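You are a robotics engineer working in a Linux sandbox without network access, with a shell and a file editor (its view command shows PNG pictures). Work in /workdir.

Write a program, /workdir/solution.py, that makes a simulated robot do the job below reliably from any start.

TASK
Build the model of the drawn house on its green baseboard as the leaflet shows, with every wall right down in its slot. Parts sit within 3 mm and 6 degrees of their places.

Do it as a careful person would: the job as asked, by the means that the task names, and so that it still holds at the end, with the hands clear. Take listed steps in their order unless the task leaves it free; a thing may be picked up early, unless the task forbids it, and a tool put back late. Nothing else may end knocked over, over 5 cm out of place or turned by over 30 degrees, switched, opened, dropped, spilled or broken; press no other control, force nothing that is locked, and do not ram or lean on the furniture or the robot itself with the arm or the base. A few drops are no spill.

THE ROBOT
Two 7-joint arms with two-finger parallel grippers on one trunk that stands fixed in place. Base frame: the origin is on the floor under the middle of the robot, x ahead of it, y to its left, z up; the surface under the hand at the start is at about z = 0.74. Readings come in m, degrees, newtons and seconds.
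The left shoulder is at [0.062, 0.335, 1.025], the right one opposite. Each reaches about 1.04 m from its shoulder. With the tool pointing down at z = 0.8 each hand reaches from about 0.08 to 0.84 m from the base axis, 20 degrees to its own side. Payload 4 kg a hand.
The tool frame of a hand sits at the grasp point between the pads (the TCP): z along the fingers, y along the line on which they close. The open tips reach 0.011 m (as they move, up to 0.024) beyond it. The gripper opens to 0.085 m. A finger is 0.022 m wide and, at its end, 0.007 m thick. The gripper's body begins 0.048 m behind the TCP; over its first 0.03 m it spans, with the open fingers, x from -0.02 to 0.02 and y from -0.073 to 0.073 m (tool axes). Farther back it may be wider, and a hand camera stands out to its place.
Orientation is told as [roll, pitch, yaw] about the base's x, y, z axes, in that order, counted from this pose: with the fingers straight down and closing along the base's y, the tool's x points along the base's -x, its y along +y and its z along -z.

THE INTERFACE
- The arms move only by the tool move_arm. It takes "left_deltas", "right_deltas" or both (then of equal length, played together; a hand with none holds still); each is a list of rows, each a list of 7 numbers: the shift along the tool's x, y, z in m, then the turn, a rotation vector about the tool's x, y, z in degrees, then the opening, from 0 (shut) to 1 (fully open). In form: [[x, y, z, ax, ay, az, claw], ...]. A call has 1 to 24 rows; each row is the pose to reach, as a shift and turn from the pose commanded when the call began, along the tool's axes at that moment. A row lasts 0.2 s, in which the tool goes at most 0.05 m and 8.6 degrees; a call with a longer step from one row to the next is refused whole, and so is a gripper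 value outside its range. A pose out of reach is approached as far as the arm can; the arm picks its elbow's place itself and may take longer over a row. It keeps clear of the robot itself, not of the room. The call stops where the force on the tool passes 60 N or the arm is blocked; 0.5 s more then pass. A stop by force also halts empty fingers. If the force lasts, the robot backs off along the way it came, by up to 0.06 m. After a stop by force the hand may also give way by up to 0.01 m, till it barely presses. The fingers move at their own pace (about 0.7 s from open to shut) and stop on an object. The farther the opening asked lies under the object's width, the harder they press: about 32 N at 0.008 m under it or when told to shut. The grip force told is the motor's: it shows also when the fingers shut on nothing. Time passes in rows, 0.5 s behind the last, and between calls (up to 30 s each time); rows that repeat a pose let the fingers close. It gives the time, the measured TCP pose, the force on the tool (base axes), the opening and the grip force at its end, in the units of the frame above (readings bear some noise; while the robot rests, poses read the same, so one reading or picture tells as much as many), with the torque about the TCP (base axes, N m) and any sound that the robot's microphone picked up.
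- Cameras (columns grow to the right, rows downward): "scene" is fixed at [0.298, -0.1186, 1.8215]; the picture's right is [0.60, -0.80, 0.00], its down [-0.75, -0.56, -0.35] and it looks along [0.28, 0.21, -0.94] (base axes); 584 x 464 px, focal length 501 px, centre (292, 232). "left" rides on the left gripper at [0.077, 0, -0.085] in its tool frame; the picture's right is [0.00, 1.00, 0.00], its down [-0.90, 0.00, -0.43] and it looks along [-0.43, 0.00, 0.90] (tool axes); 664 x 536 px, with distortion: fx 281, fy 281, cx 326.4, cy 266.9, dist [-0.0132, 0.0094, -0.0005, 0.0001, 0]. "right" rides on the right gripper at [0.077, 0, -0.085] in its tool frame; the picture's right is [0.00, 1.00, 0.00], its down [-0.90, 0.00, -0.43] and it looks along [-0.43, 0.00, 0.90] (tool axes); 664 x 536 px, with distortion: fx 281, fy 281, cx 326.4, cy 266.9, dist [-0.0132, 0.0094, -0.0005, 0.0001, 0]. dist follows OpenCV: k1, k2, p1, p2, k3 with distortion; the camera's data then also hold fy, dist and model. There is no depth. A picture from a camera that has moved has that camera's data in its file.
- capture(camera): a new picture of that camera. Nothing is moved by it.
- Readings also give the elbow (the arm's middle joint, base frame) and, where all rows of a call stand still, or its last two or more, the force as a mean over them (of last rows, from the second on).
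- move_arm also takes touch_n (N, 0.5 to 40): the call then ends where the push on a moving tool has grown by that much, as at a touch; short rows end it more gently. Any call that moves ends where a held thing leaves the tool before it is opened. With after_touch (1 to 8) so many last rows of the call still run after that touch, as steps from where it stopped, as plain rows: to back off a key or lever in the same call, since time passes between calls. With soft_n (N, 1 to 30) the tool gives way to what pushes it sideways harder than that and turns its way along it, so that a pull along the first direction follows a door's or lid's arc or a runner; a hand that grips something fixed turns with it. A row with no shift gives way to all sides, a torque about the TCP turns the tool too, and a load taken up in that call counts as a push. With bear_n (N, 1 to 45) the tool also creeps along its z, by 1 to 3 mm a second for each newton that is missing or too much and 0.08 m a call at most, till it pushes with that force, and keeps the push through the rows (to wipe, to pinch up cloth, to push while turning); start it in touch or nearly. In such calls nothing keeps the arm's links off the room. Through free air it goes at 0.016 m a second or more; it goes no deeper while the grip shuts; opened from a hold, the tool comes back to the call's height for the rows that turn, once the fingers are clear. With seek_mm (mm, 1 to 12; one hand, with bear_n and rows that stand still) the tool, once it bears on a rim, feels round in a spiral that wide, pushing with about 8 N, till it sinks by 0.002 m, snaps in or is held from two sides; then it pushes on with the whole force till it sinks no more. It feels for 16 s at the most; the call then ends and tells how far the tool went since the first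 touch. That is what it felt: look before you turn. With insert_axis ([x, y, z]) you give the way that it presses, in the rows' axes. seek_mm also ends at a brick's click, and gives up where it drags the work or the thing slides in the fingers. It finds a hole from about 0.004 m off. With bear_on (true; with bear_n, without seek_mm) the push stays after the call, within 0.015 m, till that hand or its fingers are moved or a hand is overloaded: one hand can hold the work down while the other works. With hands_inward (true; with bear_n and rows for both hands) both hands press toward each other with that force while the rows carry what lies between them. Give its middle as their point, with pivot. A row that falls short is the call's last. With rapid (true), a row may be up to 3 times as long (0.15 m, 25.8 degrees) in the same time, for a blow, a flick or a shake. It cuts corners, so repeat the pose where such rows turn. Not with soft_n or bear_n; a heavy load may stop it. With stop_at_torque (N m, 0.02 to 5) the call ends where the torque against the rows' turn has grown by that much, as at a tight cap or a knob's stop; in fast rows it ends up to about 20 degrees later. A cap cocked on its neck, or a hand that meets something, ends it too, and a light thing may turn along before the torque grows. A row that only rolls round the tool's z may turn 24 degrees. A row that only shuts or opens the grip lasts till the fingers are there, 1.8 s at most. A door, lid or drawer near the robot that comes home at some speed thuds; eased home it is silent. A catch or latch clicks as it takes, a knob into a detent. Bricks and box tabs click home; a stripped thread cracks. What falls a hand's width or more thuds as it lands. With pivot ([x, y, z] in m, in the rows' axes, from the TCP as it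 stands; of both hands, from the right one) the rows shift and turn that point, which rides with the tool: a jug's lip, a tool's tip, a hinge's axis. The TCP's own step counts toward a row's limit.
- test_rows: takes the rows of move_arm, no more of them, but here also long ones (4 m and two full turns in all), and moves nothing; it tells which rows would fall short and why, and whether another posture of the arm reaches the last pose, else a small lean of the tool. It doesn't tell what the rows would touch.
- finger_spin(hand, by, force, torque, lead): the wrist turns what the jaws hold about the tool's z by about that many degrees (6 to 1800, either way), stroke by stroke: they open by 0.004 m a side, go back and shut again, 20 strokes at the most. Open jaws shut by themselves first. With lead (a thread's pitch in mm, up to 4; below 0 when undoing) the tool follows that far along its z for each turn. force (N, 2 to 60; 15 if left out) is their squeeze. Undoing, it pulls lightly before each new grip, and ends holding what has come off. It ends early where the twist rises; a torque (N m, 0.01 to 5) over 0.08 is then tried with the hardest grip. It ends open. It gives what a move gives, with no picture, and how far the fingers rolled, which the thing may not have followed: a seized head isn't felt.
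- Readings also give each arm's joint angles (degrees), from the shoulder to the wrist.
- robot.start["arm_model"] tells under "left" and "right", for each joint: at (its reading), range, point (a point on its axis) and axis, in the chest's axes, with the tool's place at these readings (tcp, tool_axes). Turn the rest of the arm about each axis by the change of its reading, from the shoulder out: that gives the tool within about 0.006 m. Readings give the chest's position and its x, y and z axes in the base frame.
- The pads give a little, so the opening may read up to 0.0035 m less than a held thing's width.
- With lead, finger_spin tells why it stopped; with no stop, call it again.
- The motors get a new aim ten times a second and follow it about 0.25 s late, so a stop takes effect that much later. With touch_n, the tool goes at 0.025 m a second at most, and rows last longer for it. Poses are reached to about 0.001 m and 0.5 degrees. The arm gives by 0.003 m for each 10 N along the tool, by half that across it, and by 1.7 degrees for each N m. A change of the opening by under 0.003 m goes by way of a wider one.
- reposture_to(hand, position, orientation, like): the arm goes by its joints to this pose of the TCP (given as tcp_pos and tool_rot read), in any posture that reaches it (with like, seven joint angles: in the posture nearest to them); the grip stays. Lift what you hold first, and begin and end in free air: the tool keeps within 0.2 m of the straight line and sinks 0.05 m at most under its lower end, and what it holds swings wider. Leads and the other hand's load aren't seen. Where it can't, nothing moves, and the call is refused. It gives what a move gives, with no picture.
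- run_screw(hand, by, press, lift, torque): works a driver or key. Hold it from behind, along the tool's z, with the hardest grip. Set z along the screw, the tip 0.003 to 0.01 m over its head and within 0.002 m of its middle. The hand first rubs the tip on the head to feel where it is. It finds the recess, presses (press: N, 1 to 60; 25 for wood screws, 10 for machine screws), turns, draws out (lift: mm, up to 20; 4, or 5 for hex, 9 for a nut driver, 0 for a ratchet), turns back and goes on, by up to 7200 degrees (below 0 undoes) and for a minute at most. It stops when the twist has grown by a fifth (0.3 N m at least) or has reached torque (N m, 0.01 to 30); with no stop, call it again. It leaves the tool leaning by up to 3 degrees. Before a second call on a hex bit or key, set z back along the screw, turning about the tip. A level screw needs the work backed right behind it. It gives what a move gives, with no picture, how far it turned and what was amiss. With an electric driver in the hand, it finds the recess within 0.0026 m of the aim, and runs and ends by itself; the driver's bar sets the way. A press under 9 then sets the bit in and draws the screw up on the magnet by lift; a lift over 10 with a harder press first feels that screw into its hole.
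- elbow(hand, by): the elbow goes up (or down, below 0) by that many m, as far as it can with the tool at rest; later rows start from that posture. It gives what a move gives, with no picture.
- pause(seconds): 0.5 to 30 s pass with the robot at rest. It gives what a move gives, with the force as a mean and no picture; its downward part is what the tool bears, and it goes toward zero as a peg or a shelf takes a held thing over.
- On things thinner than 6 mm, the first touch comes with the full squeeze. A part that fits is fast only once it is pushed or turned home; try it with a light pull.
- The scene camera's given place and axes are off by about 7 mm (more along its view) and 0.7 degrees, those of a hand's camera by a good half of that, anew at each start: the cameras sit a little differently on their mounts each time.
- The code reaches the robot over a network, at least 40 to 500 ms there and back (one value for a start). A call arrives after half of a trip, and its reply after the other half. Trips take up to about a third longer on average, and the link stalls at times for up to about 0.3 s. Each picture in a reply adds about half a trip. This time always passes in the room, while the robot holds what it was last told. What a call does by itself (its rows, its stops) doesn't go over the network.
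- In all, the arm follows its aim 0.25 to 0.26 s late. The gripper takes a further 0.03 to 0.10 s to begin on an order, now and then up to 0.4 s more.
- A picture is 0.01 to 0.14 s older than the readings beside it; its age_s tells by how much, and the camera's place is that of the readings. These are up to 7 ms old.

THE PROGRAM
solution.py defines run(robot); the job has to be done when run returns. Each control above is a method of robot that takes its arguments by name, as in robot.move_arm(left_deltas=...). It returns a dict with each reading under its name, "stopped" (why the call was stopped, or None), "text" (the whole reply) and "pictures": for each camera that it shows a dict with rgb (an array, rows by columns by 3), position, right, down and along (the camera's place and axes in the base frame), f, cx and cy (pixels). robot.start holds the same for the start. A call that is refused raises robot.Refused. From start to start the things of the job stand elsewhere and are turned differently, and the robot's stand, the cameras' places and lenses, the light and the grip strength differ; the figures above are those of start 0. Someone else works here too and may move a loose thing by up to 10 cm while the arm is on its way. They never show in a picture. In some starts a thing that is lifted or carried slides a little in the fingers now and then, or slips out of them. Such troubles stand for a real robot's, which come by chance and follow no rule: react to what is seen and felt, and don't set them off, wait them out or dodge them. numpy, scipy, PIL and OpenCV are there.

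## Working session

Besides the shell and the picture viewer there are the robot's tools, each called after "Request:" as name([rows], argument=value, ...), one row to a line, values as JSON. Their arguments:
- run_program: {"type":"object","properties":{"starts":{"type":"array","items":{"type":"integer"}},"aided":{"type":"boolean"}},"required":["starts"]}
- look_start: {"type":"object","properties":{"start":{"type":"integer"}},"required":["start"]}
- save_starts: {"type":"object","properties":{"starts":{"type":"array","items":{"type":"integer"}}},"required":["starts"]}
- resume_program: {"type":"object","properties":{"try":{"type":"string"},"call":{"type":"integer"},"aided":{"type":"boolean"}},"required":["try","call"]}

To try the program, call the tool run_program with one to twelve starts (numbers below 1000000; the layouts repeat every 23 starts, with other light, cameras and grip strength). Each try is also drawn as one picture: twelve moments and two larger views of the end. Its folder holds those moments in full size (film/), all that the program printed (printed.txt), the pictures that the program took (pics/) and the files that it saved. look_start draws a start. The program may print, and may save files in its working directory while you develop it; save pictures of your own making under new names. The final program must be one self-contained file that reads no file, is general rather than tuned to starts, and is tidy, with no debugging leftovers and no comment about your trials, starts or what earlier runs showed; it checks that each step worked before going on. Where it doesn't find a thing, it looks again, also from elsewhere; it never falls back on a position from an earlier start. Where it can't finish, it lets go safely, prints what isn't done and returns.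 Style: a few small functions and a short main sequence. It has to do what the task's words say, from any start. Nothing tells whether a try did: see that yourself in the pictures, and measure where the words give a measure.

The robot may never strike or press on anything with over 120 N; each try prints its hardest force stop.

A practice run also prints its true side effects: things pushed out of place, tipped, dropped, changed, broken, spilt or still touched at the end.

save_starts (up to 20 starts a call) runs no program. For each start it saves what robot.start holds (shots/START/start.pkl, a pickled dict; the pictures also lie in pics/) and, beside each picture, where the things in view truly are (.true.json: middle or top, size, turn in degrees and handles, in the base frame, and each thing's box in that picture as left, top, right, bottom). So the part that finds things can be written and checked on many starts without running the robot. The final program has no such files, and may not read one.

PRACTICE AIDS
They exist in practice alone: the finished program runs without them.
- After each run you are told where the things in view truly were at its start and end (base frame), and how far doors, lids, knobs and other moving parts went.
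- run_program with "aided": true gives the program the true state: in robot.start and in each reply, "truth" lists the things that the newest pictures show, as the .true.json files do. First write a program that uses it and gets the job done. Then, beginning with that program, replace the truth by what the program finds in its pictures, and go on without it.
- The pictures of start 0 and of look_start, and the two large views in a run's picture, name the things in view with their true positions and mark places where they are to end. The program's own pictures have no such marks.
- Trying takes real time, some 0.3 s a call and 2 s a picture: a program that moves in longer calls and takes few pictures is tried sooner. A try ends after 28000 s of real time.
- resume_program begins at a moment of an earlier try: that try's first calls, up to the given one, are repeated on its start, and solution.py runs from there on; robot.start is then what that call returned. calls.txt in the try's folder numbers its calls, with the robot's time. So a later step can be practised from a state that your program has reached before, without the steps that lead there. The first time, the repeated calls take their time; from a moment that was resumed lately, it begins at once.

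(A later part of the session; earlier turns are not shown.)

```bash
cd /workdir && cat src/30_vision.py src/35_search.py
```

```text
# ---------------------------------------------------------------- seeing

CELL = 3.0
PLAN_ORIGIN = np.array([0.0, -1100.0])
PLAN = np.dstack([*np.mgrid[0:420, 0:734] * CELL, np.full((420, 734), TABLE_Z)]) + [*PLAN_ORIGIN, 0]
COARSE, FINE, LOCAL = (10, 10, 7, 7, 5, 3, 2, 2), (5, 4, 3, 2, 2), (3, 2, 2)

# How far a pose may be off: along x, y, z and about x, y, z.
SLIDING = (4, 4, 0, 0, 0, 3)
TUMBLED = (5, 5, 5, 8, 8, 8)
SEATED = (1, 1, 1, 1, 1, 1)
LEANING = (0.5, 0.5, 0.5, 4, 3, 1)
GRIPPED = (3, 0.4, 3, 0.5, 4, 0.7)
CAMERA_JITTER = (0.3, 0.3, 0.3, 0.08, 0.08, 0.08)
CAMERA_MOUNT = (8, 8, 8, 1, 1, 1)
FIRM = (0, 0, 0, 0, 0, 0)
NUDGES = [*CHANCE.normal(size=(24, 6)), *((0, 0, sag, 0, 0, 0) for sag in range(1, 7))]
ATTEMPTS = [(LOCAL, FIRM), (COARSE, FIRM), *((FINE, nudge) for nudge in NUDGES)]
Edges = namedtuple("Edges", "points along pixels normals bright")


def plan_cells(points):
    """The rows and the columns of the plan of the table that lie under the points."""
    cells = np.clip((points[..., :2] - PLAN_ORIGIN) / CELL, 0, np.array(PLAN.shape[:2]) - 1)
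    return tuple(np.moveaxis(np.int32(cells), -1, 0))


class View:
    """A picture with its camera's pose, and the hands that hide things in it."""

    def __init__(self, picture, camera, hands):
        self.picture, self.pose, self.hands = picture, camera, hands
        self.rgb = cv2.GaussianBlur(picture["rgb"].astype("f4"), (0, 0), 0.7)

    @property
    def eye(self):
        return self.pose[:3, 3]

    def pixels(self, points):
        lens, local = self.picture, (points - self.eye) @ self.pose[:3, :3]
        a, b = (np.clip(local[..., i] / np.maximum(local[..., 2], 1), -3, 3) for i in (0, 1))
        k1, k2, p1, p2, k3 = lens["dist"]
        r = a * a + b * b
        radial = 1 + r * (k1 + r * (k2 + r * k3))
        return np.stack([lens["f"] * (a * radial + 2 * p1 * a * b + p2 * (r + 2 * a * a)) + lens["cx"],
                         lens["fy"] * (b * radial + 2 * p2 * a * b + p1 * (r + 2 * b * b)) + lens["cy"]], -1)

    def onto_table(self, points):
        """Where the lines of sight through the points meet the table."""
        rays = points - self.eye
        return self.eye + rays * (TABLE_Z - self.eye[2]) / np.minimum(rays[..., 2:], -1)

    def cells(self, points):
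        """Where points appear on the plan of the table, as row and column."""
        return (self.onto_table(points)[:, :2] - PLAN_ORIGIN) / CELL

    @cached_property
    def colours(self):
        """How well each pixel fits each colour (0 to 1), judged against the blue of the table."""
        logs = np.log(self.rgb + 8)
        blueness = logs[..., 2] - logs[..., 0]
        table = np.median(logs[blueness > np.percentile(blueness, 95) - 0.12], 0)
        red, green, blue = (logs - table).transpose(2, 0, 1)
        warmth, tint, light = red - blue, green - (red + blue) / 2, (red + green + blue) / 3
        is_blue, is_green = ramp(warmth, 0.18, 0.1), ramp(tint, 0.14, 0.2) * ramp(warmth, 0.85, 0.7)
        other = (1 - is_blue) * (1 - is_green)
        return np.float32([is_blue, is_green, other * ramp(warmth, 0.52, 0.66) * ramp(tint, -0.02, 0.03),
                           other * ramp(warmth, 0.6, 0.5) * ramp(light, -0.5, -0.25),
                           other * ramp(warmth, 0.85, 0.7) * ramp(light, -0.25, -0.5)])

    @cached_property
    def plan(self):
        """The colours as seen on the plane of the table: 1 fits, -1 does not, 0 is out of sight."""
        open_sight = np.ones(self.rgb.shape[:2], "f4")
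        for piece in self.hands[0].shape.pieces:
            points = apply(self.hands[0].pose, piece.hull)
            if ((points - self.eye) @ self.pose[:3, 2]).min() > 5:
                fill(open_sight, self.pixels(points), 0)
        lookup = self.pixels(PLAN).astype("f4")
        return np.array([cv2.remap((2 * fits - 1) * open_sight, lookup, None, cv2.INTER_LINEAR)
                         for fits in self.colours])


def fill(canvas, pixels, value):
    cv2.fillConvexPoly(canvas, cv2.convexHull(np.int32(pixels * 16)), value, shift=4)


def visible_edges(view, thing, solids):
    """The thing's edge points that are in sight."""
    place, edges = thing.pose, thing.shape.edges
    along, first, second = (edges[:, i:i + 3] @ place[:3, :3].T for i in (3, 6, 9))
    points = apply(place, edges[:, :3])
    points += edges[:, 12:13] * unit(np.cross(along, view.eye - points))
    pixels = view.pixels(points)
    tangents = view.pixels(points + along) - pixels
    faced = np.maximum(*(((view.eye - points) * face).sum(1) for face in (first, second))) > 0
    framed = ((pixels > 6) & (pixels < np.array(view.rgb.shape[1::-1]) - 7)).all(1)
    shown = np.flatnonzero(faced & framed & (norm(tangents, axis=1) > 0.25))
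    shown = shown[~solids.hide(points[shown], view.eye, thing)]
    return [column[shown] for column in (points, along, pixels, unit(tangents)[:, ::-1] * [1, -1], edges[:, 13] > 0)]


def clear_edges(view, things, group):
    """The group's visible edge points that no other edge runs close to in the picture."""
    solids = Solids(things + view.hands)
    edges = [np.concatenate(column) for column in zip(*(visible_edges(view, thing, solids) for thing in group))]
    points, along, pixels, normals, bright = edges
    i, j = cKDTree(pixels).query_pairs(6, output_type="ndarray").T
    close = ((abs((normals[i] * normals[j]).sum(1)) > 0.9) & (abs(((pixels[i] - pixels[j]) * normals[i]).sum(1)) < 3.2)
             & (norm(np.cross(points[i] - points[j], along[i]), axis=1) > 1.3))
    clear = bright | ~np.isin(range(len(points)), [i[close], j[close]])
    return Edges(*(column[clear] for column in edges))


def nearest_edges(view, edges, reach):
    """How far along each edge point's normal the picture has an edge, and how distinct it is (0 to 1)."""
    if not len(edges.points):
        return np.zeros(0), np.zeros(0)
    steps = np.arange(-reach - 2, reach + 2.1, 0.5)
    lines = edges.pixels[:, None] + edges.normals[:, None] * steps[:, None]
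    sideways = edges.normals[:, None, ::-1] * [1, -1]
    profile = np.mean([cv2.remap(view.rgb, np.float32(lines + i * sideways), None, cv2.INTER_CUBIC,
                                 borderMode=cv2.BORDER_REPLICATE) for i in (-1, 0, 1)], 0)
    ridge = (2 * profile[:, 3:-3] - profile[:, 6:] - profile[:, :-6]).mean(2)
    contrast = np.where(edges.bright[:, None], ridge, norm(profile[:, 4:-2] - profile[:, 2:-4], axis=2))
    before, peak, after, steps = contrast[:, :-2], contrast[:, 1:-1], contrast[:, 2:], steps[4:-4]
    merit = np.sqrt(abs(peak)) * np.exp(-(steps / reach) ** 2) * ((peak > before) & (peak >= after) & (peak > 4))
    best = np.arange(len(merit)), merit.argmax(1)
    between = 0.25 * (before - after)[best] / np.minimum((before - 2 * peak + after)[best], -1e-6)
    found = merit[best] > 0
    return found * (steps[best[1]] + between), found * np.minimum(peak[best] / 25, 1)


def sensitivity(points, gradients, centre):
    """How edge offsets change as the points make a small step in the given frame."""
    local = gradients @ centre[:3, :3]
    return np.hstack([local, np.radians(np.cross(apply(inv(centre), points), local))])


def riders(thing, things):
    return [other for other in things if thing in other.chain]


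def edge_equations(views, things, thing, centre, reach):
    """For each edge point: its sensitivity to the thing, each camera and the mount; its offset and its weight."""
    equations = []
    for number, view in enumerate(views):
        edges = clear_edges(view, things, riders(thing, things))
        gradients = ((view.pixels(edges.points + AXES[:, None]) - edges.pixels) * edges.normals).sum(2).T
        rows = np.zeros((len(gradients), len(views) + 2, 6))
        rows[:, 0] = sensitivity(edges.points, gradients, centre)
        rows[:, number + 1] = rows[:, -1] = -sensitivity(edges.points, gradients, view.pose)
        equations.append((rows, *nearest_edges(view, edges, reach)))
    return [np.concatenate(column) for column in zip(*equations)]


def fit(views, things, thing, doubt, reaches=FINE, centre=None, nudge=FIRM, jitter=FIRM, mount=FIRM):
    """Moves a thing, and the cameras if they are in doubt too, till its edges meet the pictures'.

    Returns how far the thing went, in units of its doubt, and the correction of the cameras' mount.
    """
    centre = frame(position=thing.middle) if centre is None else centre
    doubts, place, cameras = np.array([doubt, *[jitter] * len(views), mount]), thing.pose, [v.pose for v in views]
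    steps = np.r_[nudge, np.zeros(doubts.size - 6)]
    for reach in (*reaches, None):
        motions = [from_step(step) for step in steps.reshape(-1, 6) * doubts]
        thing.put(centre @ motions[0] @ inv(centre) @ place, thing.base)
        for view, camera, motion in zip(views, cameras, motions[1:]):
            view.pose = camera @ motions[-1] @ motion
        if not reach:
            return norm(steps[:6]), motions[-1]
        rows, offsets, weights = edge_equations(views, things, thing, centre, reach)
        rows = (rows * doubts).reshape(-1, doubts.size)
        offsets = offsets + rows @ steps
        for scale in (0.6, 0.4, 0.3, 0.2, 0.2, 0.2):
            weighted = rows.T * weights / (1 + ((offsets - rows @ steps) / (scale * reach)) ** 2)
            steps = np.linalg.solve(weighted @ rows + np.eye(doubts.size), weighted @ offsets)


def support(views, things, thing, trust=0):
    """The share of the edges of a thing and its riders that the pictures bear out, with so many points on trust."""
    group = riders(thing, things)
    offsets, weights = np.hstack([nearest_edges(view, clear_edges(view, things, group), 2) for view in views])
    return (ramp(abs(offsets), 1.2, 0.5) @ ramp(weights, 0.12, 0.3) + trust) / (len(offsets) + 5 + trust)


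def settle(views, things, thing, doubt, centre=None, enough=1):
    """Fits a thing from several starting poses, keeps the fit that is best borne out, and gives its support."""
    start, fits = thing.local, []
    for reaches, nudge in ATTEMPTS:
        thing.local = start
        distance, _ = fit(views, things, thing, doubt, reaches, centre, nudge)
        share = support(views, things, thing)
        fits.append((share - 0.03 * min(distance, 2), share, thing.local))
        if share > enough:
            break
    _, share, thing.local = max(fits, key=lambda found: found[0])
    return share


def paint(view, bodies, corner, size):
    """The colours that the bodies would give to a part of the view's plan; -1 elsewhere."""
    canvas = np.full(size, -1, "i2")
    hulls = [(apply(body.pose, piece.hull), piece, body.pose) for body in bodies for piece in body.shape.pieces]
    hulls.sort(key=lambda h: (round(h[0][:, 2].min()), -norm(h[0].mean(0)[:2] - view.eye[:2])))
    for hull, piece, place in hulls:
        if piece.colour and (piece.facing is None or (view.eye - hull[0]) @ place[:3, :3] @ piece.facing > 0):
            fill(canvas, (view.cells(hull) - corner)[:, ::-1], piece.colour)
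    return canvas


def slide(view, plan, group, place, reach):
    """Slides the painted group over the plan, up to reach cells from a place; gives the best score and place."""
    bodies = [Body(shape, place @ local) for shape, local in group]
    cells = view.cells(np.vstack([corners(body) for body in bodies]))
    low, high = np.int32(cells.min(0)) - 4, np.int32(cells.max(0)) + 6
    if (low < reach).any() or (high + reach > plan.shape[1:]).any():
        return -1.0, place
    canvas = paint(view, bodies, low, high - low)
    window = plan[:, low[0] - reach:high[0] + reach, low[1] - reach:high[1] + reach]
    halo = cv2.dilate(np.uint8(canvas > 0), np.ones((7, 7))) > (canvas > 0)
    layers = [(window[colour], canvas == colour) for colour in np.unique(canvas)[1:]]
    layers.append(((window[BLUE] - window[group[0].shape.pieces[0].colour]) / 2, halo))
    scores = sum(cv2.matchTemplate(seen, np.float32(mask), cv2.TM_CCORR) / mask.sum() ** 0.5 for seen, mask in layers)
    best = np.array(np.unravel_index(scores.argmax(), scores.shape))
    return scores.max() / sum(mask.sum() ** 0.5 for _, mask in layers), shifted(place, [*(best - reach) * CELL, 0])


def guesses(view, group, rests, others):
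    """The places where the group's colours fit best, apart from what the other things explain."""
    plan = view.plan * (paint(view, others, (0, 0), PLAN.shape[:2]) < 0)
    main = cv2.blur(np.float32(plan[group[0].shape.pieces[0].colour] > 0), (48, 48), borderType=cv2.BORDER_CONSTANT)
    least = 0.3 * np.sort(np.ptp(group[0].shape.hull, axis=0))[:2].prod() / (48 * CELL) ** 2
    tiles = PLAN[::36, ::36][main[::36, ::36] > least]
    tiles = tiles[norm(tiles - view.eye, axis=1) < 1.6 * (view.eye[2] - TABLE_Z)]
    rough = [slide(view, plan, group, pose(*tile, yaw) @ rest, 22)
             for tile in tiles for rest in rests for yaw in range(0, 360, 12)]
    likely = [place for score, place in sorted(rough, key=lambda guess: -guess[0]) if score > 0.2]
    return [max((slide(view, plan, group, frame(turn(Z * yaw) @ place[:3, :3], place[:3, 3]), 5)
                 for yaw in range(-10, 11, 2)), key=lambda guess: guess[0]) for place in distinct(likely, 30, 6)]


# ---------------------------------------------------------------- finding a part that has fallen

SCOPE, DIRECTIONS, BROOD = 300, 12, 20
PATCH = np.dstack([*np.mgrid[-SCOPE:SCOPE, -SCOPE:SCOPE], np.zeros((2 * SCOPE, 2 * SCOPE))])
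FLIPS = Rotation.create_group("O").as_matrix()


def patch_cells(points, spot):
    """Where points on the table lie on the patch round a spot, as rows and columns."""
    return np.moveaxis(np.int32(np.clip(points[..., :2] - spot[:2] + SCOPE + 0.5, 0, 2 * SCOPE - 1)), -1, 0)


class Clues:
    """What a view shows round a spot on the table, apart from what the known things explain."""

    def __init__(self, view, spot, shape, known):
        self.view, self.spot, self.edges = view, spot, shape.few_edges
        lookup, solids = np.float32(view.pixels(PATCH + spot)), Solids(known + view.hands)
        patch = cv2.remap(view.rgb, lookup, None, cv2.INTER_LINEAR, borderMode=cv2.BORDER_REPLICATE)
        lines = cv2.Canny(np.uint8(patch), 12, 30, L2gradient=True)
        explained = np.vstack([visible_edges(view, thing, solids)[0] for thing in known])
        for cell in patch_cells(view.onto_table(explained), spot).T:
            cv2.circle(lines, cell[::-1], 2, 0, -1)
        slopes = np.angle(((np.gradient(patch, axis=1) - 1j * np.gradient(patch, axis=0)) ** 2).sum(2))
        layers = [lines * (np.cos(slopes - 2 * np.pi * i / DIRECTIONS) > 0.82) for i in range(DIRECTIONS)]
        self.distances = np.array([cv2.distanceTransform(~layer, cv2.DIST_L2, 3) for layer in layers])
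        fits = view.colours[[LIGHT, DARK] + [WOOD] * any(piece.colour != LIGHT for piece in shape.pieces)].sum(0)
        self.foreign = 1 - cv2.dilate(cv2.remap(ramp(fits, 0, 1), lookup, None, cv2.INTER_LINEAR), np.ones((11, 11)))
        self.cover = solids.heights((PATCH + spot)[1::3, 1::3], view.eye)
        self.cover[((lookup < 0) | (lookup > view.rgb.shape[1::-1])).any(2)[1::3, 1::3]] = np.inf

    def evidence(self, places, tolerance):
        """How strongly the view speaks for each of many poses of the shape."""
        points, along, first, second = (self.edges[:, i:i + 3] @ places[:, :3, :3].swapaxes(1, 2) for i in (0, 3, 6, 9))
        points += places[:, None, :3, 3]
        if self.edges[:, 12].any():
            points += self.edges[:, 12:13] * unit(np.cross(along, self.view.eye - points))
        rays, (row, column) = points - self.view.eye, patch_cells(self.view.onto_table(points), self.spot)
        slope = heading((along - rays * along[..., 2:] / rays[..., 2:]).transpose(2, 0, 1))
        layers = np.int32(np.round(np.array([slope, slope + 90]) / 180 * DIRECTIONS)) % DIRECTIONS
        match, clutter = ramp(self.distances[layers, row, column], tolerance, 0)
        faced = np.minimum((rays * first).sum(2), (rays * second).sum(2)) < 0
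        shown = faced & (points[..., 2] + tolerance > self.cover[row // 3, column // 3])
        return (shown * (match - 0.8 * clutter - 0.2 - self.foreign[row, column])).mean(1)


def about_middle(shape, rotations, middles):
    """A stack of poses with these rotations and the shape's middle at these points."""
    places = np.tile(np.eye(4), (len(rotations), 1, 1))
    places[:, :3, :3], places[:, :3, 3] = rotations, middles - rotations @ shape.middle
    return places


def scatter(shape, spot, ground, count=8000):
    """Random poses round the spot, some of them flat on a side, lowered onto the ground."""
    flat = turn(CHANCE.uniform(0, 360, (count, 1)) * Z) @ CHANCE.choice(FLIPS, count)
    rotations = turn(CHANCE.normal(size=(count, 3)) * CHANCE.choice([0, 15, 30], (count, 1))) @ flat
    places = about_middle(shape, rotations, spot + CHANCE.normal(size=(count, 3)) * [55, 55, 0])
    points = shape.few_edges[:, :3] @ rotations.swapaxes(1, 2) + places[:, None, :3, 3]
    places[:, 2, 3] += np.percentile(ground[tuple(patch_cells(points, spot) // 3)] - points[..., 2], 95, axis=1)
    return places


def climb(clues, shape, places, table):
    """Lets poses over the table climb towards the evidence in ever finer steps, and gives the best distinct ones."""
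    broods = places[:, None]
    for kept, tolerance in ((4000, 10), (2000, 8), (800, 6), (300, 5), (200, 4), (100, 3), (100, 3)):
        scores = [sum(clue.evidence(np.vstack(some), tolerance) for clue in clues) for some in np.split(broods, 20)]
        scores = np.reshape(scores, broods.shape[:2]) - (table[plan_cells(apply(broods, shape.middle))] == 0)
        best = broods[np.arange(len(broods)), scores.argmax(1)][np.argsort(-scores.max(1))[:kept]]
        parents, spread = best.repeat(BROOD, 0), np.tile(np.linspace(0, tolerance / 2, BROOD), kept)
        shifts, turns = CHANCE.normal(0, spread[:, None], (2, len(parents), 3))
        broods = about_middle(shape, turn(1.5 * turns) @ parents[:, :3, :3], apply(parents, shape.middle) + shifts)
        broods = broods.reshape(kept, BROOD, 4, 4)
    return distinct(best, 10, 10)


def laid_flat(shape, place, others):
    """The nearest pose in which the shape lies flat on what is under it; None on uneven ground."""
    face = place[:3, np.ptp(shape.hull, axis=0).argmin()]
    rotation = turn(swing(np.copysign(1, face[2]) * face, Z)) @ place[:3, :3]
    flat = about_middle(shape, rotation[None], apply(place, shape.middle))[0]
    points = apply(flat, np.vstack([shape.middle, shape.hull, shape.edges[:, :3]]))
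    ground = Solids(others).heights([points * [1, 1, 0] + TABLE_Z * Z], points[0] + 1e5 * Z)[0]
    return shifted(flat, (ground[0] - points[:, 2].min()) * Z) if ground[0] > ground.max() - 1 else None


def discover(views, known, table, part, near):
    """Puts the part in the pose near a point that the views bear out best; it stays lost if none is convincing."""
    spot = np.array([*near[:2], TABLE_Z])
    clues = [Clues(view, spot, part.shape, known) for view in views]
    ground = Solids(known).heights((PATCH + spot)[1::3, 1::3], spot + 1e5 * Z)

    def judged(place):
        part.put(place)
        fit(views, known + [part], part, TUMBLED)
        evidence = sum(clue.evidence(part.pose[None], 3)[0] for clue in clues)
        return evidence * support(views, known + [part], part), part.pose

    places = climb(clues, part.shape, np.vstack([scatter(part.shape, spot, ground) for _ in range(20)]), table)
    _, best = max(map(judged, [part.last_seen, *places]), key=lambda found: found[0])
    flips = about_middle(part.shape, best[:3, :3] @ FLIPS, apply(best, part.shape.middle))
    merit, best = max(map(judged, flips), key=lambda found: found[0])
    part.merit = merit, best  # DEV
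    flat = laid_flat(part.shape, best, known)
    if flat is not None and norm(apply(flat - best, part.shape.hull), axis=1).max() < 3.5:
        best = flat
    twins = best @ inv(part.places[0]) @ part.places
    part.put(max(twins, key=lambda twin: twin[2, 1]) if merit > 0.35 else None)
```

```bash
cd /workdir && cat src/40_arm.py src/50_plan.py
```

```text
# ---------------------------------------------------------------- the arms

UPPER_ARM, FOREARM, WRIST_TO_TCP, FULL_REACH = 420.8, 314.3, 309.5, 730.0
OPEN, PAD = 85, 22
DOWN = pose(pitch=180)
LENS = pose(76.9, 0, -84.3, 90, 0, -25.5)


def fingertip(gap):
    """How far the fingers reach beyond the TCP."""
    return np.sqrt(57.15 ** 2 - (gap / 2 - 6) ** 2) - 33.1


@lru_cache(None)
def gripper(gap):
    inner, tip = gap / 2, fingertip(gap)
    pieces = [box(0, 0, 80, 80, -200, -78), box(0, 0, 60, 84, -78, -52), box(0, 0, 40, 136, -84, -48),
              box(-44, 0, 28, 44, -95, -52), box(82, 0, 46, 44, -165, -75), box(50, 0, 30, 90, -165, -110)]
    for side in (-1, 1):
        pieces += [box(0, side * (inner + 3.5), PAD, 7, tip - 38, tip),
                   box(0, side * (inner + 10), PAD, 6, tip - 40, tip - 5),
                   box(0, side * (inner + 15), 28, 26, tip - 60, tip - 39),
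                   box(0, side * (inner + 19) / 2, 39, inner + 7, -50, tip - 41)]
    return Shape(*pieces)


@lru_cache(None)
def fingers(gap):
    """What a hand's own camera sees of it."""
    return Shape(*(piece for piece in gripper(gap).pieces if piece.centre[2] > LENS[2, 3]))


def between(start, end, stride):
    step = to_step(inv(start) @ end)
    count = int(max(norm(step[:3]) / stride, norm(step[3:]) / 7)) + 1
    return [start @ from_step(step * (i + 1) / count) for i in range(count)]


def heading(vector):
    return np.degrees(np.arctan2(vector[1], vector[0]))


class Arm(Thing):
    """One arm; as a thing it is the gripper, and its pose is the tool's."""

    def __init__(self, robot, side):
        super().__init__(side, None)
        self.robot, self.outward = robot, 1 if side == "left" else -1
        self.shoulder = np.array(robot.start["chest position"]) * 1000 + [60, 330 * self.outward, 0]
        self.rest = pose(350, 530 * self.outward, TABLE_Z + 290, 180) @ DOWN
        self.mount, self.lens_offsets = np.eye(4), []
        self.read(robot.start)
        self.opening = OPEN

    def read(self, reply):
        position, angles = reply[f"{self.name}_tcp_pos"], reply[f"{self.name}_tool_rot"]
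        self.local = pose(*np.array(position) * 1000, *angles[::-1]) @ DOWN
        self.gap, self.elbow = reply[f"{self.name}_finger_gap"] * 1000, np.array(reply[f"{self.name}_elbow"]) * 1000
        self.bend, self.twist = np.multiply(reply[f"{self.name}_joint angles"][5:], [1, self.outward])
        self.shape = gripper(round(self.gap))

    def order(self, control, **details):
        try:
            reply = control(**details)
        except self.robot.Refused as refusal:
            raise Mishap(f"the {self.name} arm refused: {refusal}") from refusal
        self.read(reply)
        return reply

    def play(self, tools, **feel):
        """Plays one row per tool pose; tells whether the hand got there without a stop."""
        steps = [to_step(inv(self.pose) @ tool) for tool in tools]
        rows = [[*map(float, step[:3] / 1000), *map(float, step[3:]), self.opening / OPEN] for step in steps]
        reply = self.order(self.robot.move_arm, **{f"{self.name}_deltas": rows}, **feel)
        return not reply["stopped"] and "out of reach" not in reply["text"]

    def move(self, *targets, stride=42, **feel):
        """Goes through the tool poses, a stride per row; tells whether the hand got there without a stop."""
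        path = [self.pose]
        for target in targets:
            path += between(path[-1], self.within_reach(target), stride)
        return all(self.play(path[first:first + 24], **feel) for first in range(1, len(path), 24))

    def seek(self):
        """Feels round for the hole under what the hand holds."""
        self.play([self.pose] * 2, bear_n=10, seek_mm=3, insert_axis=(-self.pose[2, :3]).tolist())

    def set_fingers(self, opening):
        self.opening = float(min(opening, OPEN))
        self.play([self.pose] * 3)

    def raise_elbow(self):
        """Takes the posture that all later moves assume: elbow up, and the wrist in the middle of its range."""
        self.order(self.robot.reposture_to, hand=self.name, position=[0.46, 0.33 * self.outward, 1.03],
                   orientation=[0, 0, 180], like=[0, 14, 0, 93, 0, 73, 0])

    def look(self, other):
        picture = self.robot.capture(camera=self.name)["pictures"][self.name]
        axes = Rotation.from_matrix(np.c_[picture["right"], picture["down"], picture["along"]]).as_matrix()
        position = np.array(picture["position"]) * 1000
        self.lens_offsets.append(position - (self.pose @ LENS)[:3, 3])
        camera = frame(axes, position - np.median(self.lens_offsets, 0))
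        self.local = camera @ inv(LENS)
        hands = [Body(fingers(round(self.gap)), self.pose), Body(other.shape, other.pose)]
        return View(picture, camera @ self.mount, hands)

    def joints(self, tools):
        """Where the elbow (taken as up) and the wrist are for a stack of tool poses."""
        wrist = tools[..., :3, 3] - WRIST_TO_TCP * tools[..., :3, 2]
        line, span = unit(wrist - self.shoulder), norm(wrist - self.shoulder, axis=-1, keepdims=True)
        along = np.minimum((span ** 2 + UPPER_ARM ** 2 - FOREARM ** 2) / (2 * span), UPPER_ARM)
        rise = unit(Z - line * line[..., 2:]) * np.sqrt(UPPER_ARM ** 2 - along ** 2)
        return self.shoulder + line * along + rise, wrist

    def wrist_angles(self, tools):
        elbow, wrist = self.joints(tools)
        x, y, z = np.einsum("...i,...ij->j...", unit(wrist - elbow), tools[..., :3, :3])
        return angle(z), heading((x, -y))

    def strain(self, tools, headroom=10):
        """How awkward each tool pose is; infinite where the arm cannot take it, or the wrist might turn over."""
        (elbow, wrist), (bend, twist) = self.joints(tools), self.wrist_angles(tools)
        span, lean = norm(wrist + headroom * Z - self.shoulder, axis=-1), angle(-tools[..., 2, 2])
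        underarm = unit(np.cross(np.cross(elbow - self.shoulder, wrist - elbow), wrist - elbow))
        bent_down = (underarm * tools[..., :3, 2]).sum(-1) > 0.2
        possible = (330 < span) & (span < FULL_REACH + 0.1) & bent_down & (bend < 108) & (abs(twist) < 150)
        cost = 4 * ramp(span, FULL_REACH - 30, FULL_REACH) ** 2 + (twist / 140) ** 6 + (lean / 30) ** 2
        across = np.minimum(tools[..., 1, 3] * self.outward, 0)
        return np.where(possible & (bend > 20), cost + (across / 250) ** 2, np.inf)

    def spheres(self, tools):
        """Points along the arm and the hand, to keep the other arm away from."""
        (elbow, wrist), tcp = self.joints(tools), tools[..., :3, 3]
        elbow += self.elbow - self.joints(self.pose)[0]
        return np.vstack([*np.linspace(elbow, wrist, 4), *np.linspace(wrist, tcp, 5), (tools @ LENS)[..., :3, 3]])

    def within_reach(self, tool, pivot=None):
        """The tool pose, leant about the pivot towards the shoulder if the arm is too short for it."""
        pivot = tool[:3, 3] if pivot is None else pivot
        wrist, shoulder = self.joints(tool)[1] - pivot, self.shoulder - pivot
        allowed = angle((wrist @ wrist + shoulder @ shoulder - FULL_REACH ** 2) / (2 * norm(wrist) * norm(shoulder)))
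        towards = swing(wrist, shoulder)
        return frame(turn(unit(towards) * max(0, norm(towards) - allowed)), pivot) @ shifted(tool, -pivot)

    def route(self, target):
        """Tool poses from here to the target, turning the way that the last joint allows."""
        ends = []
        for tool in (self.pose, target):
            lean = swing(-Z, tool[:3, 2])
            ends.append(np.r_[tool[:3, 3], lean, heading(turn(-lean) @ -tool[:3, 0])])
        sweep = heading(target[:3, 3] - self.shoulder) - heading(self.pose[:3, 3] - self.shoulder)
        expected = ends[0][6] + sweep + self.twist - self.wrist_angles(target)[1]
        ends[1][6] += 360 * round((expected - ends[1][6]) / 360)
        change = ends[1] - ends[0]
        count = int(max(norm(change[:3]) / 40, norm(change[3:]) / 6.5)) + 2
        return [frame(turn(p[3:6]) @ turn(Z * p[6]), p[:3]) @ DOWN for p in np.linspace(*ends, count)]

    def viewpoints(self, target, offset, twist=0):
        """Tool poses, the best first, that see the target from about that offset."""
        tools = []
        for yaw, sideways in product(range(0, 360, 20), (-0.5, 0, 0.5)):
            upright = turn(Z * yaw) @ DOWN[:3, :3]
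            rotation = turn(swing(upright @ [-0.15, sideways, 1], -offset)) @ upright
            tools.append(self.within_reach(frame(rotation, target + offset - rotation @ LENS[:3, 3]), target))
        tools = np.array(tools)
        astray = norm((tools @ LENS)[:, :3, 3] - target - offset, axis=1)
        costs = self.strain(tools, 0) + (astray / 40) ** 2 + ((self.wrist_angles(tools)[1] - twist) / 50) ** 2
        return [tools[i] for i in costs.argsort() if np.isfinite(costs[i])]


# ---------------------------------------------------------------- choosing grips

FINGER_ROOM, REGRIP_COST = 14, 4.0
Move = namedtuple("Move", "arm grip width place final")


def grips_across(handle, axis):
    """The ways to close the fingers on a handle along one of its axes: tool pose and width."""
    hull = handle.piece.hull
    centre, half = hull.mean(0), np.ptp(hull, axis=0) / 2
    spins = range(0, 90, 18) if len(hull) > len(CORNERS) else [0]
    width, bite = round(2 * half[axis]), np.minimum(2 * half - np.clip(half / 3, 2, 3), PAD)
    for y, lean in product((AXES[axis], -AXES[axis]), np.arange(0, 360, 7.5)):
        z = turn(y * lean) @ AXES[axis - 1]
        if angle(-z[2]) > handle.most_lean:
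            continue
        x = np.cross(y, z)
        at_rim = -np.sign(z) * (half - bite + PAD / 2 * (abs(x) + abs(z)))
        pads = [at_rim * a for a in AXES if abs(z @ a) > 0.6] + [at_rim] * int(abs(z).max() < 0.87)
        for pad, spin in product(pads, spins):
            yield pose(*centre, spin) @ frame(np.c_[x, y, z], pad - z * (fingertip(width) - PAD / 2)), width


@lru_cache(None)
def grips(shape):
    ways = [way for handle in shape.handles for axis in handle.axes for way in grips_across(handle, axis)
            if way[1] + FINGER_ROOM < OPEN]
    return [np.array(column) for column in zip(*ways)]


def rests(part):
    """The ways in which a part can lie on a table, each with the angle by which it may tip without falling."""
    sides = [pose(roll=90) @ pose(yaw=90 * i) for i in range(4)]
    found = []
    for way in [pose(), *sides, pose(roll=180)]:
        points = apply(way, part.shape.hull - part.shape.middle)
        height = -points[:, 2].min()
        foot = points[points[:, 2] < 1 - height, :2]
        tipping = heading((height, min(foot.max(0).min(), -foot.min(0).max())))
        if tipping > 3:
            found.append((pose(z=height) @ way @ pose(*-part.shape.middle), tipping))
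    return found


def grip_costs(arms, shape, places, tools, widths):
    """The cost of each arm and grip (columns) at each place of the part (rows), obstacles aside."""
    costs = np.full((len(places), len(arms), len(tools)), np.inf)
    place, grip = np.nonzero(places[:, 2, :3] @ tools[:, :3, 2].T < -0.55)
    held = places[place] @ tools[grip]
    pads = held[:, :3, 3] + held[:, :3, 2] * (fingertip(widths[grip, None]) - PAD / 2)
    weight = (places[place] @ [*shape.middle, 1])[:, :3] - pads
    twisting = (np.cross(weight, Z) * held[:, :3, 1]).sum(1) * shape.volume / 1.2e6
    for i, arm in enumerate(arms):
        costs[place, i, grip] = arm.strain(held) + twisting ** 2 + (widths[grip] / 70) ** 2
    return costs.reshape(len(places), -1)


def uphill(tool):
    """The steepest direction along the faces of the fingers."""
    return unit(Z - tool[:3, 1] * tool[2, 1])


def withdrawn(tool, by):
    return shifted(tool, by * uphill(tool))


def crowding(part, place, grip, width, others, taken):
    """The cost of how near the gripper comes to other things; infinite where it would touch."""
    shut, ajar = (Body(gripper(min(gap, OPEN)), place @ grip) for gap in (width, width + FINGER_ROOM))
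    itself = [Body(part.shape, place)]
    fits = taken or clearance(ajar, itself) > 0.5 and clearance(shut, itself) > -0.5
    if not fits or corners(shut)[:, 2].min() < TABLE_Z + 1:
        return np.inf
    room = min(clearance(hand, others) for hand in (shut, ajar, Body(ajar.shape, withdrawn(ajar.pose, 25))))
    return np.inf if room < 1 else 3 * ramp(room, 8, 1) ** 2


def way_out(part, others):
    """The direction in which a part can be lifted without catching on anything above it."""
    ways = [Z, *(Z + CIRCLE[::2])]
    return max(ways, key=lambda way: min(0.5, *(clearance(Body(part.shape, shifted(part.pose, far * way + 12 * Z)), others)
                                                for far in range(5, 60, 10))))


def cheapest_chain(costs, stays, check):
    """The cheapest way of (grip, place) moves from place 0 to a place whose stay is free, and its cost.

    check(place, grip) adds to the cost of a grip; it is asked only about grips on a chosen way.
    """
    checked = set()
    while True:
        from_place = np.where(stays == 0, 0, np.inf)
        for _ in range(4):
            from_grip = (costs + from_place[:, None]).min(0)
            from_place = np.where(stays == 0, 0, (costs + from_grip).min(1) + stays)
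        if np.isinf(from_place[0]):
            return [], np.inf
        place, moves, used = 0, [], set()
        while stays[place]:
            grip = (costs[place] + from_grip).argmin()
            moves.append((grip, (costs[:, grip] + from_place).argmin()))
            used |= {(place, grip), (moves[-1][1], grip)}
            place = moves[-1][1]
        if used <= checked:
            return moves, from_place[0] - stays[0]
        for pair in used - checked:
            costs[pair] += check(*pair)
        checked |= used


def resting_places(part, others, spots):
    """The poses in which the part could be set down at the spots, each with its cost."""
    stops = [(pose(*spot, yaw) @ rest, REGRIP_COST + 10 / tipping)
             for rest, tipping in rests(part) for spot in spots for yaw in range(0, 360, 30)]
    return [stop for stop in stops if clearance(Body(part.shape, shifted(stop[0], 8 * Z)), others) > 7]


def plan_move(arms, part, others, goals, stops=()):
    """The first move on the part's way to one of the goals, by way of the stops if need be, and the way's cost."""
    tools, widths = grips(part.shape)
    held = part.base in arms
    if held:
        tools, widths = np.r_[[inv(part.local)], tools], np.r_[round(part.base.gap), widths]
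    places = np.array([part.pose, *goals, *(place for place, _ in stops)])
    stays = np.array([REGRIP_COST] + [0] * len(goals) + [stay for _, stay in stops])

    @lru_cache(None)
    def check(place, grip):
        return crowding(part, places[place], tools[grip], widths[grip], others, taken=held and grip == 0)

    costs = grip_costs(arms, part.shape, places, tools, widths)
    if held:
        costs[0] = np.where(np.arange(costs.shape[1]) == arms.index(part.base) * len(tools), 0, np.inf)
    moves, cost = cheapest_chain(costs, stays, lambda place, column: check(place, column % len(tools)))
    if not moves:
        return None, cost
    (arm, grip), place = divmod(moves[0][0], len(tools)), places[moves[0][1]]
    return Move(arms[arm], tools[grip], widths[grip], place, len(moves) == 1), cost


def push_points(part):
    """The points at which a fallen part can be pushed, level and about square to its side, each with the direction."""
    solid = Solids([part])
    for yaw, aside, rise in product(range(0, 360, 8), (-0.35, 0, 0.35), (0, 6)):
        way, side, _ = turn(yaw * Z).T
        start = part.middle[None] + aside * np.ptp(corners(part) @ side) * side + rise * Z - 100 * way
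        far = 100 * solid.entry(start, start + 100 * way)
        if far < 100 and solid.distance(start + (far - 10) * way) > 8.5:
            yield start[0] + far * way, way


def slides(part, point, way, others, table):
    """How far a point of the part can be pushed, each time with the pose that the part then takes."""
    place, inertia = part.pose, (np.ptp(part.shape.hull, axis=0) ** 2).sum() / 12
    for far in range(10, 170, 10):
        lever = point - apply(place, part.shape.middle)
        spin = np.degrees(np.cross(lever, 10 * way) * Z / (lever @ lever + inertia))
        place, point = frame(turn(spin), point + 10 * way) @ shifted(place, -point), point + 10 * way
        body = Body(part.shape, shifted(place, 4 * Z))
        if clearance(body, others) < -1 or far > 20 and table[plan_cells(corners(body))].min() < 3:
            return
        if far in (30, 50, 80, 120, 160):
            yield far, place


def lying_cost(arms, part, others, place):
    """How hard the part would be to grip once it has settled from that pose; more so if it would not lie flat."""
    flat = laid_flat(part.shape, place, others)
    lying = Thing(part.name, part.shape, None, place if flat is None else flat)
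    return min(plan_move(arms, lying, others, [lying.pose])[1] + 12 * (flat is None), 30)


def stroke(arms, part, others, table, point, way, far):
    """The easiest way to push a point so far with shut fingers: cost, arm, first and last tool pose; None if none."""
    strokes, fist = [], gripper(0)
    for arm, spin, lean, aside in product(arms, range(0, 360, 90), (0, -15, 15), (0, -7, 7)):
        tips = point + np.outer([-17, far - 11], way) + aside * np.cross(Z, way)
        tip = max(tips, key=lambda tip: norm(tip - arm.shoulder))
        tool = pose(*tip, heading(way), 0, lean) @ pose(z=fingertip(0), yaw=spin) @ DOWN
        tool = shifted(arm.within_reach(tool, tip), -tip)
        tool = shifted(tool, -(corners(Body(fist, tool))[:, 2].min() + 2) * Z)
        tools = np.array([shifted(tool, tip) for tip in np.linspace(*tips, far // 15 + 1)])
        if table[plan_cells(tips)].min() > 6 and (spin % 180 or not aside):
            strokes.append((arm.strain(tools, -10).max() + abs(aside) / 7, arm, tools))
    for cost, arm, tools in sorted(strokes, key=lambda found: found[0]):
        if np.isfinite(cost) and clearance(Body(fist, tools[0]), [part]) > 2:
            if all(clearance(Body(fist, tool), others) > 1.2 for tool in tools):
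                return cost, arm, tools[0], tools[-1]


def plan_push(arms, part, others, table):
    """How to push a fallen part to where it can be gripped: the arm, two tool poses and the part's new pose."""
    pushes = []
    for point, way in push_points(part):
        for far, place in slides(part, point, way, others, table):
            if found := stroke(arms, part, others, table, point, way, far):
                effort, arm, first, last = found
                cost = lying_cost(arms, part, others, place) + norm(place[:3, 3] - arm.shoulder) / 40
                pushes.append((cost + effort / 2 + far / 40, arm, first, last, place))
    if not pushes:
        raise Mishap(f"cannot get a grip on the {part.name}")
    note('pushes', len(pushes), sorted(round(float(push[0]), 1) for push in pushes)[:5])  # DEV
    return min(pushes, key=lambda push: push[0])[1:]
```

```bash
cd /workdir && ls runs | tail -20 && cat tmp/sh.py && cat src/dev_tail.txt && cat tmp/res.py
```

```text
019_start88
019_start89
019_start90
019_start91
020_start100
020_start101
020_start102
020_start104
020_start108
020_start111
020_start93
020_start99
021_start113
021_start114
021_start115
021_start117
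021_start120
021_start128
021_start129
021_start133
exec(open('/workdir/tmp/rp.py').read()); load(); exec(sys.argv[1])


import pickle, time, traceback
np.set_printoptions(suppress=True, precision=2, linewidth=250)
LOG, NOTES = [], []


def _fmt(a):
    if isinstance(a, (float, np.floating)):
        return f'{a:.2f}'
    if isinstance(a, (list, tuple, np.ndarray)):
        return '[' + ' '.join(_fmt(x) for x in a) + ']'
    return str(a)


def note(*a):
    NOTES.append(f'{len(LOG) - 1:4d} ' + ' '.join(_fmt(x) for x in a))


SNAPS = []


def snap(bench, views, what, thing, *a):
    note(what, thing.name, *a)
    SNAPS.append(dict(i=len(LOG) - 1, what=what, name=thing.name,
                      views=[(v.picture['call'], v.pose, [(h.shape.gap, h.pose) for h in v.hands]) for v in views],
                      things={t.name: (t.pose, t.base and t.base.name) for t in bench.things}))


def snap_fallen(bench, views, part, spot):
    kept = part.local
    part.put(part.merit[1] if kept is None else kept)
    snap(bench, views, 'fallen', part, part.merit[0], part.middle, part.middle - [*spot[:2], TABLE_Z], 'up', part.pose[2, :3])
    part.put(kept)


for _g in range(0, 88):
    gripper(_g).gap = fingers(_g).gap = _g


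def _strip(r):
    r = dict(r)
    r['pictures'] = {c: {k: v for k, v in p.items() if k != 'rgb'} for c, p in (r.get('pictures') or {}).items()}
    return r


class Logged:
    def __init__(self, robot):
        self.robot, self.start, self.Refused = robot, robot.start, robot.Refused
        LOG.append(('start', {}, _strip(robot.start)))

    def __getattr__(self, name):
        def call(**kw):
            r = getattr(self.robot, name)(**kw)
            LOG.append((name, kw, _strip(r)))
            for p in (r.get('pictures') or {}).values():
                p['call'] = len(LOG) - 1
            extra = [l for l in r['text'].split('\n') if l and not l.startswith(('t:', 'left_', 'right_', 'chest', 'left joints', 'right joints', 'stops so far'))]
            if extra and name != 'capture':
                s = 'left' if 'left_deltas' in kw else 'right'
                note('   >>', r.get('t'), ' | '.join(extra).replace('the force on the tool changed by as much as was asked', 'touch').replace("; the commanded pose now lies on the row's line, as far along as the tool got", ''), r.get(s + '_ft_force'))
            return r
        return call


_run = run


def run(robot):
    t0 = time.process_time()
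    try:
        _run(Logged(robot))
    except Exception:
        note(traceback.format_exc())
        print(traceback.format_exc()[-400:])
    finally:
        print('calls', len(LOG), 'pics', sum(l[0] == 'capture' for l in LOG), 'cpu', round(time.process_time() - t0))
        if type(robot).__name__ != 'Replay':
            pickle.dump(LOG, open('log.pkl', 'wb'))
            pickle.dump(SNAPS, open('snaps.pkl', 'wb'))
            open('notes.txt', 'w').write('\n'.join(NOTES) + '\n')
"""python tmp/res.py RUN START SNAP [name]: builds solution.py that begins in the state of that snapshot."""
exec(open('/workdir/tmp/rp.py').read()); load()
import base64,zlib
r=(int(sys.argv[1]),int(sys.argv[2])); S=snapat(r,int(sys.argv[3]))
r0=(int(sys.argv[4]),r[1]) if len(sys.argv)>4 else r
mounts={m[0]:from_step(np.array(m[1].split(),float)) for m in re.findall(r'calibrate (\w+) \[([^\]]*)\]',notes(r0))}
blob=base64.b64encode(zlib.compress(pickle.dumps(({n:(p.tolist(),b) for n,(p,b) in S['things'].items()},S['name'],S['what'],{k:v.tolist() for k,v in mounts.items()},np.packbits(table_of(r0)).tobytes())))).decode()
open('/workdir/solution.py','w').write(builder.source()+f'''

def get_ready(bench):
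    import base64, zlib
    things, name, what, mounts, table = pickle.loads(zlib.decompress(base64.b64decode("{blob}")))
    N = {{t.name: t for t in bench.stands + bench.parts + bench.arms}}
    for n, (p, b) in things.items(): N[n].put(np.array(p))
    for n, (p, b) in things.items():
        if b: N[n].put(np.array(p), N[b])
    for arm in bench.arms:
        arm.mount = np.array(mounts[arm.name])
        if bench.load(arm): arm.opening = 0
    bench.table = np.unpackbits(np.frombuffer(table, 'u1'))[:bench.table.size].reshape(bench.table.shape)
    map_table(bench, [])
    bench.calibrated = True
    for part in bench.parts:
        if part.base is part.seat or part.name == name: part.origin = part.whereabouts()
    if what == 'fallen':
        bench.under_way = N[name]
        N[name].lose()


draw_board_nearer = lambda bench: None
_build = build


def build(bench, parts):
    if "{S['name']}" not in [p.name for p in parts[:-1]] or {bool(os.environ.get('ALL'))}:
        _build(bench, parts)
''')
```

```bash
cd /workdir && cat tmp/sum.py; ls runs/021* | head -30
```

```text
import sys,re,glob
for d in sorted(glob.glob('/workdir/runs/'+sys.argv[1])):
    if not glob.glob(d+'/notes.txt'): continue
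    print('==',d.split('/')[-1]); line=''
    for l in open(d+'/notes.txt'):
        w=l.split()
        if len(w)<2: continue
        br=[[float(x) for x in b.split()] if re.match(r'^[-\d. ]+$',b) else b for b in re.findall(r'\[([^\[\]]*)\]',l)]
        sh=re.search(r' (\d\.\d\d) \[',l); sh=sh and sh.group(1)[1:]
        if w[1]=='plan':
            if line: print(line)
            m=re.search(r'plan (.*) (left|right) w (\S+) final (\S+) cost (\S+) lean (\S+)',l)
            line=f"{w[0]} {''.join(x[0] for x in m[1].split())} {m[2][0].upper()}{m[3]}/{float(m[6]):.0f}{'' if m[4]=='True' else ' VIA'}:"
        elif w[1]=='relocate' and 'baseboard' in l: b=sh
        elif w[1]=='relocate': line+=f' r{sh}'
        elif w[1]=='measure': line+=f' m{sh}'+(f'({br[1][0]:.1f},{br[1][2]:.1f},{br[1][4]:.1f}°)' if max(abs(br[1][0]),abs(br[1][2]),abs(br[1][4]))>1.2 else '')
        elif w[1]=='down': line+=f' D({br[0][0]:.1f},{br[0][1]:.1f},{br[0][2]:.1f})'
        elif w[1]=='placed': line+=f' b{b} P({br[0][0]:.1f},{br[0][1]:.1f},{br[0][2]:.1f},{max(map(abs,br[0][3:])):.1f}°)'
        elif w[1]=='MISHAP': line+=' !!'+w[0]+' '+' '.join(w[2:])+'!!'
        elif w[1]=='>>' and not re.search(r'hand\): touch \[',l): line+=' <'+w[0]+' '+' '.join(w[3:])[:90]+'>'
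        elif w[1] in('seek','END'): line+=' '+' '.join(w[1:])
    print(line)
runs/021_start113:
calls.txt
film
film.png
log.pkl
notes.txt
pics
printed.txt
snaps.pkl
solution.py

runs/021_start114:
calls.txt
film
film.png
log.pkl
notes.txt
pics
printed.txt
snaps.pkl
solution.py

runs/021_start115:
calls.txt
film
film.png
log.pkl
notes.txt
pics
printed.txt
```

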